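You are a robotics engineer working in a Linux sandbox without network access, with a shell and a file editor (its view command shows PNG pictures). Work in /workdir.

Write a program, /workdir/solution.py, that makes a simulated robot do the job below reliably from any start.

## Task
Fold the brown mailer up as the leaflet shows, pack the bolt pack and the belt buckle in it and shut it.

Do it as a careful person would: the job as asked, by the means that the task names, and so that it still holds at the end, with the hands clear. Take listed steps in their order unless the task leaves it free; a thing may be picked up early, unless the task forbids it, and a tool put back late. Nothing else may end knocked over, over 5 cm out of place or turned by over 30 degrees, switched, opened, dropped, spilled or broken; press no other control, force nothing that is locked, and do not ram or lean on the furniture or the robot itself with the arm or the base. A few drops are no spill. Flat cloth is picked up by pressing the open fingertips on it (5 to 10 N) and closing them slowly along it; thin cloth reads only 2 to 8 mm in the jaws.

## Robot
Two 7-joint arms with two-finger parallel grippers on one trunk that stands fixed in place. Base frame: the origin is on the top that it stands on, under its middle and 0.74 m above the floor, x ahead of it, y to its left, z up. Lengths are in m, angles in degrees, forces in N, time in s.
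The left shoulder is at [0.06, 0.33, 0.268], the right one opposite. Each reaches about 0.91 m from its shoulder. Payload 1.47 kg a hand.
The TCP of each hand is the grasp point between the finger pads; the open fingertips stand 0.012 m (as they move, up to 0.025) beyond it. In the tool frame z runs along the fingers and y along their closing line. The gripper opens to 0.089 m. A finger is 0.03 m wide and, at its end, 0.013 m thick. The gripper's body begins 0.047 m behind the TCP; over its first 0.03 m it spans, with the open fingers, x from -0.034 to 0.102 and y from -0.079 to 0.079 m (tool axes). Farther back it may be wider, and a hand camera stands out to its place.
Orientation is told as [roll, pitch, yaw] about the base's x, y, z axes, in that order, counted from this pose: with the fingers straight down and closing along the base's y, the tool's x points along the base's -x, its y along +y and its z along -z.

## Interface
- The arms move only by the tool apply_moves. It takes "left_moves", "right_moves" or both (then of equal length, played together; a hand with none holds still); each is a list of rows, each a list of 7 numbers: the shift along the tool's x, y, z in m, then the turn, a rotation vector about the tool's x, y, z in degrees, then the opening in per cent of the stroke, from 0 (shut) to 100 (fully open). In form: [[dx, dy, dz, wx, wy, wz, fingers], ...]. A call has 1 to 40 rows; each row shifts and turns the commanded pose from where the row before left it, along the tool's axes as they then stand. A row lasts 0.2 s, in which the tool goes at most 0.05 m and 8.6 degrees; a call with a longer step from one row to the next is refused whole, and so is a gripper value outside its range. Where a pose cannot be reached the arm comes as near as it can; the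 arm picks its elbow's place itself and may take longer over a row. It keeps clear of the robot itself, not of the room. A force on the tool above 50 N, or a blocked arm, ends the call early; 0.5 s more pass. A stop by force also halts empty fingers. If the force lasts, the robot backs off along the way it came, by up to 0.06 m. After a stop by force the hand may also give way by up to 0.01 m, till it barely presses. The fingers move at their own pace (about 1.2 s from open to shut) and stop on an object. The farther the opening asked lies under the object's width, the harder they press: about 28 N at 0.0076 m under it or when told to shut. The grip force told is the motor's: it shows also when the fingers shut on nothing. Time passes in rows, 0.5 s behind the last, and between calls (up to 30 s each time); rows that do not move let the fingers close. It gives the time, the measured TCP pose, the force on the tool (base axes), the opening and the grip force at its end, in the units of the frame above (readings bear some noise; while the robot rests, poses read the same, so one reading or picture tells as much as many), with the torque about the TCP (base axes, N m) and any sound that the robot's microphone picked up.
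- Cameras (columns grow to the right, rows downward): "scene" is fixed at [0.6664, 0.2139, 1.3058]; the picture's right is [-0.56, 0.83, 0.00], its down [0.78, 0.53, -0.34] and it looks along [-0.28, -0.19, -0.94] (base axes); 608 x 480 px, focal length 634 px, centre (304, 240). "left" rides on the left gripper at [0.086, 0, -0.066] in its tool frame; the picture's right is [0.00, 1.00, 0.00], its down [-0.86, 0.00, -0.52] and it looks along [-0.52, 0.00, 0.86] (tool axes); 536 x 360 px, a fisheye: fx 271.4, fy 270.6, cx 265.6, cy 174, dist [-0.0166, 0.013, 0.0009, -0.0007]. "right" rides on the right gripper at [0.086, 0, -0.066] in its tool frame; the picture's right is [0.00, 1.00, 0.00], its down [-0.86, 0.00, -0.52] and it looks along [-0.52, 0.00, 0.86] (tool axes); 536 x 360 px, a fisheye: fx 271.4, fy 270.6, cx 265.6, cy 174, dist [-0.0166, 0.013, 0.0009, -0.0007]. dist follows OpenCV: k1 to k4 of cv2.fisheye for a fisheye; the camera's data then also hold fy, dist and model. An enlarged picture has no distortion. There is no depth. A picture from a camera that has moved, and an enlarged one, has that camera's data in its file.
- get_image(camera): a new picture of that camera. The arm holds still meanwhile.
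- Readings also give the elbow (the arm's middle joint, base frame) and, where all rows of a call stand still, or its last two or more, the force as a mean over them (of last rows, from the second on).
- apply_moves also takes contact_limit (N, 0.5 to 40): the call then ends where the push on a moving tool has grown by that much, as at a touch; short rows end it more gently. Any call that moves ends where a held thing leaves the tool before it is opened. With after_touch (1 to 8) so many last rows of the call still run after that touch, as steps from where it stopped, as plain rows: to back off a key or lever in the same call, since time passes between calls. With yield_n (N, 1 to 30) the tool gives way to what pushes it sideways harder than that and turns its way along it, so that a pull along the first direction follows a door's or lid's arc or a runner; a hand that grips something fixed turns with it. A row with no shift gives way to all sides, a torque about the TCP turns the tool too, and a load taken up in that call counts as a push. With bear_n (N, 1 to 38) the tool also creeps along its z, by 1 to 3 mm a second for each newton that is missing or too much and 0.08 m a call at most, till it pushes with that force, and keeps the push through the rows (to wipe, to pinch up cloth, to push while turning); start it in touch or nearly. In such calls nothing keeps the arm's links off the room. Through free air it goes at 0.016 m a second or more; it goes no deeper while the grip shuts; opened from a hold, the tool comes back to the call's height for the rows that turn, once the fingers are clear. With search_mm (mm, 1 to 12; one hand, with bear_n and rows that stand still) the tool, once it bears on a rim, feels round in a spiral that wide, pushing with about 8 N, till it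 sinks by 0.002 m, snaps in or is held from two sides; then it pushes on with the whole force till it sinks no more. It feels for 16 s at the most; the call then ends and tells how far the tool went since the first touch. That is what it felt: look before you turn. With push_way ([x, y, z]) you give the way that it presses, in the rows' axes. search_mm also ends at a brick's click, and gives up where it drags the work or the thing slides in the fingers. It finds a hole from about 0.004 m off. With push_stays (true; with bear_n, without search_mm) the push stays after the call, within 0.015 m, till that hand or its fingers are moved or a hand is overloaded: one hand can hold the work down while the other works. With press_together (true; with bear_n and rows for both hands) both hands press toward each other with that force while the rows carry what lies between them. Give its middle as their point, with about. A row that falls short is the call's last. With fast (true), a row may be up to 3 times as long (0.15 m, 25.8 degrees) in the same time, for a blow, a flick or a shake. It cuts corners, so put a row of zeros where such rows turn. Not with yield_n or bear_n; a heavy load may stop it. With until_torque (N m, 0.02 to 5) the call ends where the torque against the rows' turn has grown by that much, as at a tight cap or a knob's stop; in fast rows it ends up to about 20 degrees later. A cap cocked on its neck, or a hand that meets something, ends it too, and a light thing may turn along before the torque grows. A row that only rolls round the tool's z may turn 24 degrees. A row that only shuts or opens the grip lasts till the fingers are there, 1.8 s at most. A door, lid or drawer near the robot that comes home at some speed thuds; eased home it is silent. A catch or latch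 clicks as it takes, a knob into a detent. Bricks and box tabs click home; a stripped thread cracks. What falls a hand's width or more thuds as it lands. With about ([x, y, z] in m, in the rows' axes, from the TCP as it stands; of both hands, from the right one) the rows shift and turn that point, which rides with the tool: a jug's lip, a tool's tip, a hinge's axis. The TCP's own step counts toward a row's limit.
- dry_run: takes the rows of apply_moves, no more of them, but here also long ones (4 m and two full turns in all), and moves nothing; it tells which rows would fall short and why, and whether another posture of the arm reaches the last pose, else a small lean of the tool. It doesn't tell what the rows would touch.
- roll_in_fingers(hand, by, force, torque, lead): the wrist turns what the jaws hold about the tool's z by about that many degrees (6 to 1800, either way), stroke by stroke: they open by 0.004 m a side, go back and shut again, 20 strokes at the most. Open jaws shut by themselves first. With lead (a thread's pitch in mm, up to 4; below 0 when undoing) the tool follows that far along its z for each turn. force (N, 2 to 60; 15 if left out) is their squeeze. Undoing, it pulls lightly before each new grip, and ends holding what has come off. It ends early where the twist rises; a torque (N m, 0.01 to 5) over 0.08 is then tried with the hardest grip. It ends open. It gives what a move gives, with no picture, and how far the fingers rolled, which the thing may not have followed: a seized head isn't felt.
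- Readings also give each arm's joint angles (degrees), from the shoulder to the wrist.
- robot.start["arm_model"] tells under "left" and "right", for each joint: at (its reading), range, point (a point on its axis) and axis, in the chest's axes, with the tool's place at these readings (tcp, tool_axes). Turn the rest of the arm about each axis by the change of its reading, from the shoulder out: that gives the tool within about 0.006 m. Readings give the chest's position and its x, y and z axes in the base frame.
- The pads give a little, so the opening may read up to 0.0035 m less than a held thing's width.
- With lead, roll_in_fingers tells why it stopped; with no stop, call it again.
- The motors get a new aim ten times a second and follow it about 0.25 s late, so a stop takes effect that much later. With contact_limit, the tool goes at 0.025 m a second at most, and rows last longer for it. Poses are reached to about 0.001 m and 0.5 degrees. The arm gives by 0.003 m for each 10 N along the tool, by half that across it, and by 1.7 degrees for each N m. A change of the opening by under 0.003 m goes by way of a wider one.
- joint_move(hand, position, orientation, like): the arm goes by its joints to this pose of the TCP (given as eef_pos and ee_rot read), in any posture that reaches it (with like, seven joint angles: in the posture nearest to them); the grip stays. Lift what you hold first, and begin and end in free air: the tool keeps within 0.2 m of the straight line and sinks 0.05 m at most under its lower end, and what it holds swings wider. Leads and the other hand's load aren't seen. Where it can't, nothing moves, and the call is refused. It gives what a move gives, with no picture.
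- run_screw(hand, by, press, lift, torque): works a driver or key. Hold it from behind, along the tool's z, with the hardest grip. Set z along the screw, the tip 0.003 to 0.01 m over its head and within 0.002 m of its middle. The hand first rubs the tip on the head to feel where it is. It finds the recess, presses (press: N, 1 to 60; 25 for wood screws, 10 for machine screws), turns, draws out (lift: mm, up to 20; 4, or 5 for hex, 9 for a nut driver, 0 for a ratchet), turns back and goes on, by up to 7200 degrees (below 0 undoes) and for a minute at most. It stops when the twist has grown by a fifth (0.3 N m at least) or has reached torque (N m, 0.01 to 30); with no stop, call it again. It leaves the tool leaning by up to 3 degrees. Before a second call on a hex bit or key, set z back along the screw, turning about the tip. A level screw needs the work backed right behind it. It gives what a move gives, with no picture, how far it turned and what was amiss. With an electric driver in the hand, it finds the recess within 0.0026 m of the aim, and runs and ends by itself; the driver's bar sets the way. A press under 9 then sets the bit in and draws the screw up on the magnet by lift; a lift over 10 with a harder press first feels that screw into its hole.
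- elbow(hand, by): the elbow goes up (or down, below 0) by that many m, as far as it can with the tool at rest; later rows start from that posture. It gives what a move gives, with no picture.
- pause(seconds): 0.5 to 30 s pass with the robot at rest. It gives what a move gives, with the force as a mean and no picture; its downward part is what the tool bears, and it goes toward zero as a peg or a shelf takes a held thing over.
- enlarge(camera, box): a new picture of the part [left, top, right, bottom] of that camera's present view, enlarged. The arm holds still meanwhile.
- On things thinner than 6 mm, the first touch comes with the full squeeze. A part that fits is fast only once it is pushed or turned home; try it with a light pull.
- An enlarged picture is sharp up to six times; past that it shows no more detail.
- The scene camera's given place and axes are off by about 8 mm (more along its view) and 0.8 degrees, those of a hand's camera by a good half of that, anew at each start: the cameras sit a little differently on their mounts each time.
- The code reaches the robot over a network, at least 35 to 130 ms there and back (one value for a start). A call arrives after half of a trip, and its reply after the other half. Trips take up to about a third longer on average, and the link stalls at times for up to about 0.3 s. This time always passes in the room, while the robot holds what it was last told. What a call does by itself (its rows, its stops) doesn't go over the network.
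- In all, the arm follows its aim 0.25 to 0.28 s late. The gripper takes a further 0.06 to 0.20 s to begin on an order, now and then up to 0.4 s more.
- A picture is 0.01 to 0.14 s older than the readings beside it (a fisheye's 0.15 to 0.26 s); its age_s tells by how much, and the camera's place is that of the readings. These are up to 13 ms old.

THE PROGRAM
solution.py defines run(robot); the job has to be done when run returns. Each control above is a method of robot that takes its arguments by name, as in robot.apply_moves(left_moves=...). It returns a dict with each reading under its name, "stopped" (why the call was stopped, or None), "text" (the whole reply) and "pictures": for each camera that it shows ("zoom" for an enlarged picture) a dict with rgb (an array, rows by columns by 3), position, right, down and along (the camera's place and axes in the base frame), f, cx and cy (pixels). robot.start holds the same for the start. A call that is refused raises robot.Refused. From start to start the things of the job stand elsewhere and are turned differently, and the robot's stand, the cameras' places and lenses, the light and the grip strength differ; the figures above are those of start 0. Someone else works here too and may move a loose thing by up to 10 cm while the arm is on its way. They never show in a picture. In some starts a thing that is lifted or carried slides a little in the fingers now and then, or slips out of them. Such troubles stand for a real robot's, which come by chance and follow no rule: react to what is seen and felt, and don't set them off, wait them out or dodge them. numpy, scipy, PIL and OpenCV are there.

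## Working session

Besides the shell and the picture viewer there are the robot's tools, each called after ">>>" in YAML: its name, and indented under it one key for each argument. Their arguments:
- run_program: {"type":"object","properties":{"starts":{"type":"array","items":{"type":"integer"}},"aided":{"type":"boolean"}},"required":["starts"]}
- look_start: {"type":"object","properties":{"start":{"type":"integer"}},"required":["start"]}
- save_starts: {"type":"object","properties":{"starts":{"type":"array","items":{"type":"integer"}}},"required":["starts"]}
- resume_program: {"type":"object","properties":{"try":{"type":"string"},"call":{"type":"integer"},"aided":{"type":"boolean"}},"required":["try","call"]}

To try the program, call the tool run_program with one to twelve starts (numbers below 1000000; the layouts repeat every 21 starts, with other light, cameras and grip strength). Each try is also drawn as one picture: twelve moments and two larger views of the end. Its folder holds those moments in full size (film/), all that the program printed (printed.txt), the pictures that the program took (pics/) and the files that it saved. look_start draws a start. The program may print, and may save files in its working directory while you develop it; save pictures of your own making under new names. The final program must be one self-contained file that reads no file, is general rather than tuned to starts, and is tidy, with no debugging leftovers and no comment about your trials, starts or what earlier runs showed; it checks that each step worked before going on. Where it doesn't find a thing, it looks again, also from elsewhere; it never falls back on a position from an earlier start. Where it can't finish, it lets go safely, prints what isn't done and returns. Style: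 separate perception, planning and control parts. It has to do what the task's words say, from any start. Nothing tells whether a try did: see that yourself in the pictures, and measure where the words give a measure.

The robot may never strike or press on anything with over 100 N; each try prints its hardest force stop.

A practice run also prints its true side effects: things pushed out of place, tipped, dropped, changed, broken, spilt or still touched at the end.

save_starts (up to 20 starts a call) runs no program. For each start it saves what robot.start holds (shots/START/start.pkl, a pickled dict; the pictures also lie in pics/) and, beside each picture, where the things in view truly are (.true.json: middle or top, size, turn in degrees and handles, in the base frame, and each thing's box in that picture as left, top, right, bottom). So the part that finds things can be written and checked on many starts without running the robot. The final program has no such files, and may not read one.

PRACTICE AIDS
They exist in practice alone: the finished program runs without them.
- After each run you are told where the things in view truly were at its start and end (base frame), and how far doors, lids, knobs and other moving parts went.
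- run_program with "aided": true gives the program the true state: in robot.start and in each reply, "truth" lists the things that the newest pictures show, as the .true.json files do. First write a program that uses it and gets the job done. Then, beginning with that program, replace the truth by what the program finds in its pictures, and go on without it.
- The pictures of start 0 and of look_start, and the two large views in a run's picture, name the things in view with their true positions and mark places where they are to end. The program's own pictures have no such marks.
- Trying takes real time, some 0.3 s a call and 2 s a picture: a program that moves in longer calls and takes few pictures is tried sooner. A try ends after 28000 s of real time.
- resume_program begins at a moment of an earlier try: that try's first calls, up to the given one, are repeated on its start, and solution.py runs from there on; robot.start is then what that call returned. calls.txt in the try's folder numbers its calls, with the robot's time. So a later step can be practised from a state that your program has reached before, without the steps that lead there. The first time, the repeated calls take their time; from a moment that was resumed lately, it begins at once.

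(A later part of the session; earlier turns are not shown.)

```bash
cd /workdir && cat src/d_strokes.py
```

```text
# ====================================================================== planning: the strokes
# A stroke is a dict of paths of the hand, in the order of their use. It is laid out in the mailer's frame for the
# side at +u; a mirrored frame gives the other side.

def slant(deg):
    """The direction in the v-z plane that rises by `deg` from +v."""
    return np.array([0, cos(deg), sin(deg)])


def on_front_wall(u, angle, reach):
    return np.array([u, -HALF_DEPTH, CARD / 2]) + reach * slant(180 - angle)


def on_lid(u, wall, lid, reach):
    """A point of the lid; `wall` and `lid` are the rise of the back wall and of the lid."""
    return np.array([u, HALF_DEPTH, CARD / 2]) + WALL * slant(wall) + reach * slant(lid)


def slide(start, goal, by, bulge=(0, 0)):
    """The frames of a mailer that slides from start to goal and turns by `by` on the way."""
    return [Frame(start.x + (goal.x - start.x) * f + bulge[0] * sin(180 * f),
                  start.y + (goal.y - start.y) * f + bulge[1] * sin(180 * f), start.yaw + by * f)
            for f in np.linspace(0, 1, 15)[1:]]


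def drag_stroke(box, by):
    down = box.hand((0, -.02, .008), UP, V, STROKE)
    return dict(approach=[down.backed(.11), down], drag=[down.shifted(by)])


def front_wall_stroke(box, u, skew):
    """Pinches the front wall where it overhangs the table, and folds it well past upright."""
    def pinch(angle, width=0.):
        along = slant(180 - angle)
        return box.hand(on_front_wall(u, angle, .036), along * cos(skew) + U * sin(skew), along * sin(skew) - U * cos(skew), width)
    start = pinch(0, .03)
    return dict(approach=[start.backed(.06).shifted(.1 * UP), start.backed(.06), start],
                fold=[pinch(a) for a in range(0, 131, 10)],
                ease=[pinch(a) for a in range(120, 79, -10)],
                leave=[pinch(80, .03), pinch(80, .03).backed(.09)])


def holder(box, angle, u, reach, width=0.):
    """The hand that holds the mailer by its front wall and leans away from the side that is worked on."""
    return box.hand(on_front_wall(u, angle, reach), slant(180 - angle) * cos(22) - U * sin(22), -U, width)


def back_wall_stroke(box):
    """Pinches the lid's wing and, by way of the lid, folds the back wall as far as it goes."""
    def pinch(wall, lid, width=0.):
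        return box.hand(on_lid(.108, wall, lid, .072), U, slant(lid), width)
    start = pinch(0, 0, .03)
    return dict(approach=[start.backed(.05).shifted(.12 * UP), start.backed(.05), start],
                lift=[pinch(a, a) for a in range(0, 71, 10)],
                fold=[pinch(a, 75) for a in (80, 90, 100, 110, 120, 130, 140, 148, 154)],
                ease=[pinch(*a) for a in ((140, 73), (125, 68), (105, 62), (88, 55))],
                leave=[pinch(88, 55, .04), pinch(88, 55, .04).backed(.06)])


def ear_stroke(box, out):
    """Sweeps the front (out = -1) or back (out = 1) ear round with the shut fingers, far past square."""
    def paddle(angle):
        rise, roll, swing = 36, 0, 0
        if out > 0:
            rise, roll = np.interp(angle, (50, 110), (29, 36)), np.interp(angle, (40, 80), (30, 0))
            swing = np.interp(angle, (0, 50, 100), (0, -15, 0))
        along, outward = bearing(-out * angle, 0), bearing(out * (90 - angle), 0)
        aim = bearing(swing, rise), slant(90 - roll)
        R = Frame(0, 0, 0).hand((0, 0, 0), *aim).R
        clear = CARD / 2 + .015 * abs(outward @ R[:, 0]) + .008 * abs(outward @ R[:, 1])
        return box.hand(np.array([.09, out * HALF_DEPTH, .022]) + .038 * along + clear * outward, *aim)
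    start = paddle(0).shifted(box.axes @ (0, out * .022, 0))
    return dict(approach=[start.shifted(box.axes @ (.07, 0, .05 * (out < 0))), start.shifted(box.axes @ (.05, 0, 0)), start],
                fold=[paddle(a) for a in (0, 20, 40, 60, 80, 100, 120, 135, 160 if out > 0 else 153)],
                leave=[paddle(120), paddle(90), paddle(90).shifted(box.axes @ (.075, 0, .01))])


def nudge_stroke(box):
    """Pushes the lid's wing from behind, which sets the back wall upright again."""
    points = ((.175, .02, .05), (.175, .15, .05), (.112, .15, .055), (.112, .125, .08), (.112, .098, .097),
              (.112, .125, .075), (.19, .125, .075))
    return dict(nudge=[box.hand(p, bearing(0, 22), UP) for p in points])


def astride(box, u, z, pitch=90, width=.034):
    """The hand astride the side wall, told by the tip of its inner finger."""
    middle = np.array([u, 0, z]) - width / 2 * bearing(0, pitch + 90)
    return box.hand(middle, bearing(0, pitch) - np.interp(pitch, (45, 65), (0, .2)) * V, -V, width)


def wall_grip(box, z, width):
    return astride(box, .09 - width / 2, z, 90, width)


def side_wall_stroke(box):
    """Scoops the side flap up, rolls it over the ears, and squeezes and draws its tabs into the floor's slots."""
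    def scoop(angle, pitch, width=0., reach=.112):
        u, _, z = np.array([.0933, 0, CARD / 2]) + reach * bearing(0, angle) + .01 * bearing(0, angle - 90)
        return astride(box, u, z, pitch, width)

    def path(*points):
        return [astride(box, *p) for p in points]
    return dict(approach=path((.26, .08, 42, 0), (.25, -.025, 42, 0), (.207, -.025, 42, 0)),
                lift=[scoop(a, 42) for a in range(0, 61, 10)] + [scoop(75, 45, .034, .106), scoop(90, 55, .034, .102)],
                bend=path((.085, .098, 62), (.07, .085, 65), (.064, .07, 65)),
                crease=path((.075, .07, 65, .024), (.083, .069, 65, .018), (.083, .06, 65, .018)),
                roll=path((.079, .062, 65, .022), (.074, .059, 65, .026), (.069, .054, 68, .03), (.064, .045, 76),
                          (.063, .032, 85), (.064, .022)),
                squeeze=path((.072, .022, 90, .025), (.078, .024, 90, .019)) + [wall_grip(box, .029, .009), wall_grip(box, .033, .002)],
                draw=[wall_grip(box, .018, .002)],
                release=[wall_grip(box, .022, .002), wall_grip(box, .022, .03), wall_grip(box, .085, .03)],
                press=path((.086, .085, 90, 0), (.086, .07, 90, 0), (.086, .058, 90, 0)),
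                leave=path((.086, .1, 90, 0)))


def turn_stroke(box, frames):
    """Carries the mailer by its finished side wall."""
    def grip(frame, z=.04, width=0.):
        return frame.mirrored(box.side).hand((.09, -.01, z), UP, -V, width)
    return dict(approach=[grip(box, .12, .03), grip(box, width=.03)],
                carry=[grip(box)] + [grip(f, .044) for f in frames] + [grip(frames[-1])],
                leave=[grip(frames[-1], width=.03), grip(frames[-1], .13, .03)])


def tuck_stroke(box, wall, lid):
    """Pinches the tuck flap's end and folds it a little past square; it has to stay springy to hold the lid."""
    def pinch(angle, width=0.):
        along = slant(lid + angle)
        return box.hand(on_lid(.057, wall, lid, LID) + .027 * along, U + .2 * along, along, width)
    return dict(approach=[pinch(0, .08).backed(.1), pinch(0, .08)],
                fold=[pinch(a) for a in range(0, 111, 10)],
                ease=[pinch(a) for a in (95, 80, 65)],
                leave=[pinch(65, .03), pinch(65, .03).backed(.1)])


def on_wing(wall, lid, angle, reach):
    """A point of the wing, and the direction in which the wing stands from its hinge."""
    across = U * cos(angle) + slant(lid + 90) * sin(angle)
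    return on_lid(WING_HINGE, wall, lid, .066) + reach * across, across


def wing_bend_stroke(box, wall, lid):
    """Pinches the wing and bends it up."""
    def pinch(angle, width=0.):
        return box.hand(*on_wing(wall, lid, angle, .028), slant(lid), width)
    return dict(approach=[pinch(0, .06).backed(.08), pinch(0, .06)],
                fold=[pinch(a) for a in range(0, 81, 10)],
                ease=[pinch(60), pinch(45)],
                leave=[pinch(45, .03), pinch(45, .03).backed(.06)])


def wing_squeeze_stroke(box, wall, lid, lower):
    """Sweeps the wing over with one finger and squeezes it against the lid, so that it stays folded.

    With `lower`, the same grip then tips the lid forwards."""
    def sweep(angle):
        tip = on_wing(wall, lid, angle, .04)[0] + .003 * on_wing(wall, lid, angle - 90, 0)[1]
        return box.hand(tip - .03 * slant(lid + 90), U, slant(lid), .052)

    def squeeze(rise, width=0.):
        tip = on_lid(.05, wall, rise, .066) + (.003 + .1 * width) * slant(rise + 90)
        return box.hand(tip, U + .3 * lower * slant(rise), slant(rise), width)
    rest = 125 if lower else lid
    return dict(approach=[sweep(15).backed(.05), sweep(15)],
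                sweep=[sweep(a) for a in range(30, 141, 10)],
                squeeze=[squeeze(lid, .052), squeeze(lid)],
                lower=[squeeze(a) for a in np.linspace(lid, 148, 11) if lower],
                leave=[squeeze(136)] * lower + [squeeze(rest), squeeze(rest, .04), squeeze(rest, .04).backed(.1)])


def backstop_stroke(box):
    """Sets the open fingertips behind the back wall."""
    stop = box.hand((-.02, HALF_DEPTH + .006, .03), slant(18), -UP, .07)
    return dict(approach=[stop.backed(.06), stop], leave=[stop.backed(.08)])


def shut_stroke(box):
    """Straddles the ridge of lid and tuck flap, leads the flap in behind the front wall and presses the lid down."""
    def spanning(lid, clear, front, width):
        rear = on_lid(0, 89, lid, .05) + (CARD / 2 + clear) * slant(lid - 90)
        across = unit(front - rear)
        return box.hand((front - width / 2 * across) if front[2] > .07 else (rear + width / 2 * across), np.cross(across, U), U, width)

    def straddle(lid, tuck, clear, width):
        on_flap = on_lid(0, 89, lid, LID) + .036 * slant(lid + tuck) + CARD / 2 * slant(lid + tuck - 90)
        return spanning(lid, clear, on_flap, width)

    def press(lid):
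        return spanning(lid, 0, np.array([0, -.06, .07]), .066)
    start = straddle(116, 52, .02, .085)
    return dict(approach=[start.backed(.06), start],
                lead=[straddle(*a) for a in ((125, 62, .02, .085), (133, 76, .014, .085), (139, 92, .008, .078),
                                             (144, 104, .004, .07), (149, 112, 0, .062), (154, 110, 0, .062), (158, 107, 0, .062))],
                press=[press(164), press(173), press(179)],
                leave=[press(179).backed(.08)])
```

```bash
cd /workdir && cat src/e_control.py src/f_job.py dev/dbg.py dev/mk.sh dev/e11.py
```

```text
# ====================================================================== control

class Arms:
    """Moves the arms and keeps the newest readings."""

    def __init__(self, robot, room):
        self.robot, self.room, self.reply = robot, room, robot.start
        self.aim = {}
        for arm in OTHER:
            self.aim[arm] = self.measured(arm)
        self.clicks = 0

    def note(self, reply):
        self.reply = reply
        self.clicks += sum(line.count('click') for line in reply['text'].splitlines() if 'heard' in line)

    def measured(self, arm):
        R = Rotation.from_euler('xyz', self.reply[arm + '_ee_rot'], degrees=True).as_matrix() @ FINGERS_DOWN
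        width = self.aim[arm].width if arm in self.aim else self.opening(arm)
        return Hand(self.reply[arm + '_eef_pos'], R, width)

    def joints(self, arm):
        return np.array(self.reply[arm + '_joint angles'], float)

    def opening(self, arm):
        return float(np.clip(self.reply[arm + '_gripper_width'], 0, STROKE))

    def force(self, arm):
        return np.array(self.reply[arm + '_ft_force'], float)

    def move(self, arm, path, step=.012, swing=5, sliding=True, **options):
        """Takes the hand along the path. Tells whether a touch, where one was asked for, ended the move."""
        hands = between([self.aim[arm]] + list(path), step, swing)
        while hands:
            rows, batch, hands = [], hands[:40], hands[40:]
            for hand in batch:
                last, self.aim[arm] = self.aim[arm], hand
                spin = np.degrees(Rotation.from_matrix(last.R.T @ hand.R).as_rotvec())
                rows.append([float(x) for x in (*last.R.T @ (hand.p - last.p), *spin, min(100, 100 * hand.width / STROKE))])
            self.note(self.robot.apply_moves(**{arm + '_moves': rows}, **options))
            stopped = self.reply['stopped'] or ''
            short = np.linalg.norm(self.measured(arm).p - self.aim[arm].p) > .018
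            if stopped or short:
                self.aim[arm] = self.measured(arm)
            if 'changed by as much' in stopped:
                return True
            if 'left the tool' in stopped and sliding:
                row = re.search(r'row (\d+)', stopped)
                hands = between([self.aim[arm]] + batch[int(row[1]) - 1 if row else -1:] + hands, step, swing)
            elif stopped or short:
                raise Trouble(f'the {arm} arm did not get through: {stopped or "it fell short"}')
        return False

    def grip(self, arm, width):
        if abs(width - self.aim[arm].width) > .001:
            self.move(arm, [self.aim[arm].opened(width)])

    def prepare(self, arm, *strokes, either_way=False):
        """Brings the hand to the start of one of the strokes, in a posture that suits all of it, and gives that stroke.

        With either_way, the hand may also be turned by half a turn about the fingers."""
        if either_way:
            strokes += tuple({name: [hand.flipped() for hand in path] for name, path in s.items()} for s in strokes)
        paths = [sum(stroke.values(), []) for stroke in strokes]
        now, other = self.joints(arm), self.joints(OTHER[arm])
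        for score, index, first in best_postures(self.room, arm, paths, now, other)[:6]:
            way = route(self.room, arm, now, first, other) if score > .004 else None
            if way:
                trace('prepare', arm, np.round(first), '%.3f' % score, len(way))
                for posture in way[:-1]:
                    p, R = tool_pose(arm, posture)
                    self.swing(arm, Hand(p[0], R[0], self.aim[arm].width), posture)
                self.swing(arm, paths[index][0].opened(self.aim[arm].width), first)
                self.grip(arm, paths[index][0].width)
                return strokes[index]
        raise Trouble(f'the {arm} arm finds no way to its work')

    def swing(self, arm, hand, posture):
        angles = Rotation.from_matrix(hand.R @ FINGERS_DOWN).as_euler('xyz', degrees=True)
        self.note(self.robot.joint_move(hand=arm, position=hand.p.tolist(), orientation=angles.tolist(), like=posture.tolist()))
        self.aim[arm] = hand
        if self.reply['stopped']:
            self.aim[arm] = self.measured(arm)
            raise Trouble(f'the {arm} arm was stopped on its way: {self.reply["stopped"]}')

    def wait(self, seconds):
        self.note(self.robot.pause(seconds=seconds))


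# ====================================================================== the job

class Job:
    """The steps of the job. The left hand holds the mailer and the right hand folds it."""

    def __init__(self, arms, eyes):
        self.arms, self.eyes, self.room = arms, eyes, arms.room
        self.box = None
        self.hold = None

    def place(self, side):
        """Where the mailer stands while this side is worked on: its flap then overhangs the table's edge."""
        return Frame(min(.29, self.room.front - .053), -.07, -60) if side > 0 else Frame(self.room.front - .085, -.085, 147)

    def mind(self, lid_up):
        self.room.work = [(self.box, ((-.145, -.07, -1), (.145, .07, .07)))]
        if lid_up:
            self.room.work += [(self.box, ((-.14, .05, -1), (.14, .12, .16))), (self.box, ((-.09, .1, .1), (.09, .18, .2)))]

    def park(self, arm):
        y = .36 if arm == 'left' else -.36
        self.arms.prepare(arm, dict(park=[Frame(0, 0, 0).hand((.45, y, .25), UP, U, self.arms.aim[arm].width)]), either_way=True)

    def right(self, stroke, *names, **options):
        for name in names:
            self.arms.move('right', stroke[name], **options)
            trace(name, np.round(self.arms.force('right'), 1), '%.4f' % self.arms.opening('right'), state(self.arms.reply), self.arms.clicks)

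    def take_hold(self, side, angle, u, reach, frames=()):
        def hand(frame, angle, width=0.):
            return holder(frame.mirrored(side), angle, u, reach, width)
        start = hand(self.box, angle, .04)
        stroke = self.arms.prepare('left', dict(approach=[start.backed(.07), start],
                                                carry=[hand(f, 90) for f in [self.box, *frames]]))
        self.arms.move('left', stroke['approach'], step=.02)
        self.arms.grip('left', 0)
        self.arms.move('left', stroke['carry'], step=.02)
        self.box = frames[-1] if frames else self.box
        self.hold = lambda angle, width=0.: hand(self.box, angle, width)

    def let_go(self):
        self.arms.move('left', [self.hold(86), self.hold(86, .035), self.hold(86, .035).backed(.1)], step=.02)
        self.park('left')

    def raise_back_wall(self):
        stroke = self.arms.prepare('right', back_wall_stroke(self.box))
        self.right(stroke, 'approach', 'lift')
        self.arms.move('left', [self.hold(85), self.hold(80)])
        self.right(stroke, 'fold')
        self.arms.wait(10)
        self.right(stroke, 'ease', 'leave')
        self.arms.move('left', [self.hold(85), self.hold(90)])
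        self.mind(True)

    def fold_ears(self, side):
        box = self.box.mirrored(side)
        for out in (-1, 1):
            stroke = self.arms.prepare('right', ear_stroke(box, out) | (nudge_stroke(box) if out > 0 and side > 0 else {}))
            self.right(stroke, 'approach', 'fold')
            self.arms.wait(10)
            self.right(stroke, *list(stroke)[2:])

    def roll_wall(self, side):
        stroke = self.arms.prepare('right', side_wall_stroke(self.box.mirrored(side)))
        self.right(stroke, 'approach', 'lift', 'bend')
        self.right(stroke, 'crease', step=.005)
        self.arms.wait(4)
        self.right(stroke, 'roll', step=.006)
        self.right(stroke, 'squeeze', 'draw', step=.002)
        self.right(stroke, 'release')
        self.right(stroke, 'press', step=.004)
        self.right(stroke, 'leave')

    def turn_round(self, side):
        """Turns the mailer by the side wall that is finished, the lid passing outside, till the other side is at hand."""
        self.let_go()
        goal = self.place(-side)
        frames = slide(self.box, goal, -side * (side * (self.box.yaw - goal.yaw) % 360))
        stroke = self.arms.prepare('right', turn_stroke(self.box.mirrored(side), frames), either_way=True)
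        self.right(stroke, 'approach')
        self.right(stroke, 'carry', step=.02, swing=7)
        self.right(stroke, 'leave')
        self.box = goal
        self.mind(True)
        self.park('right')

    def fold_tuck(self, side, lid):
        stroke = self.arms.prepare('right', tuck_stroke(self.box.mirrored(side), 85, lid))
        self.right(stroke, 'approach', 'fold')
        self.arms.wait(3)
        self.right(stroke, 'ease', 'leave')

    def fold_wing(self, side, lid, last):
        box = self.box.mirrored(side)
        stroke = self.arms.prepare('right', wing_bend_stroke(box, 85, lid))
        self.right(stroke, *stroke)
        stroke = self.arms.prepare('right', wing_squeeze_stroke(box, 86, lid, last))
        self.right(stroke, 'approach', 'sweep', 'squeeze')
        if last:
            self.let_go()
            self.right(stroke, 'lower')
        self.arms.wait(10)
        self.right(stroke, 'leave')

    def shut(self):
        self.room.work = [(self.box, ((-.1, -.08, -1), (.1, .07, .17)))]
        stop = self.arms.prepare('left', backstop_stroke(self.box), either_way=True)
        self.arms.move('left', stop['approach'])
        stroke = self.arms.prepare('right', shut_stroke(self.box), either_way=True)
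        self.right(stroke, 'approach')
        for hand in stroke['lead'] + stroke['press']:
            self.right(dict(x=[hand]), 'x', step=.004, swing=3)
        self.right(stroke, 'leave')
        self.arms.move('left', stop['leave'])


LOG = open('log.txt', 'w')
np.set_printoptions(precision=4, suppress=True, linewidth=200)
def trace(*a):
    print(*a, file=LOG, flush=True)
def truth(r, name):
    for t in r.get('truth', []):
        if t['name'] == name: return t
SHORT = lambda n: ''.join(w[0] for w in n.replace('brown mailer ', '').split())
def state(r):
    m = truth(r, 'brown mailer')
    return 't%.0f ' % r.get('t', 0) + (f"M{m['centre']} y{m['yaw']:.0f} t{m['tilt']} " if m else '') + ' '.join(f"{SHORT(t['name'])}={t['now']:.0f}" for t in sorted(r.get('truth', []), key=lambda t: t['name']) if 'now' in t and abs(t['now']) > 0.9 and 'mailer' in t['name'])
def true_frame(r):
    m = truth(r, 'brown mailer'); return Frame(*m['centre'][:2], m['yaw'])
CAM = {}
def zoom(robot, X, rad):
    if not CAM: CAM.update(robot.start['pictures']['scene'] if 'scene' in robot.start.get('pictures', {}) else robot.get_image(camera='scene')['pictures']['scene'])
    p = CAM; d = np.array(X) - p['position']; z = d @ p['along']
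    c = np.array([p['cx'] + p['f'] * (d @ p['right']) / z, p['cy'] + p['f'] * (d @ p['down']) / z]); h = min(239, rad * p['f'] / np.linalg.norm(d)); w = h * 608 / 480
    c = np.clip(c, [w, h], [608 - w, 480 - h])
    return robot.enlarge(camera='scene', box=[int(c[0] - w), int(c[1] - h), int(c[0] + w), int(c[1] + h)])
#!/bin/bash
cd /workdir; cat src/[a-f]_*.py dev/dbg.py dev/$1.py > solution.py
def snap(job, name):
    A = job.arms
    if hasattr(A.robot, 'enlarge'): trace('  zoom', name, state(zoom(A.robot, job.box.to_base((0, .03, .07)), .17)))
def run(robot, corner=(.36, .54)):
    A = Arms(robot, Room(*corner)); job = Job(A, None); job.box = Frame(.289, -.068, -61); job.mind(True)
    job.hold = lambda a, w=0.: holder(job.box, a, -.05, .028, w)
    try:
        job.shut(); job.park('right'); snap(job, 'shut'); A.wait(20); snap(job, 'shut')
    except Trouble as e: trace(e, state(A.reply), A.force('right'), A.force('left')); snap(job, 'fail')
```

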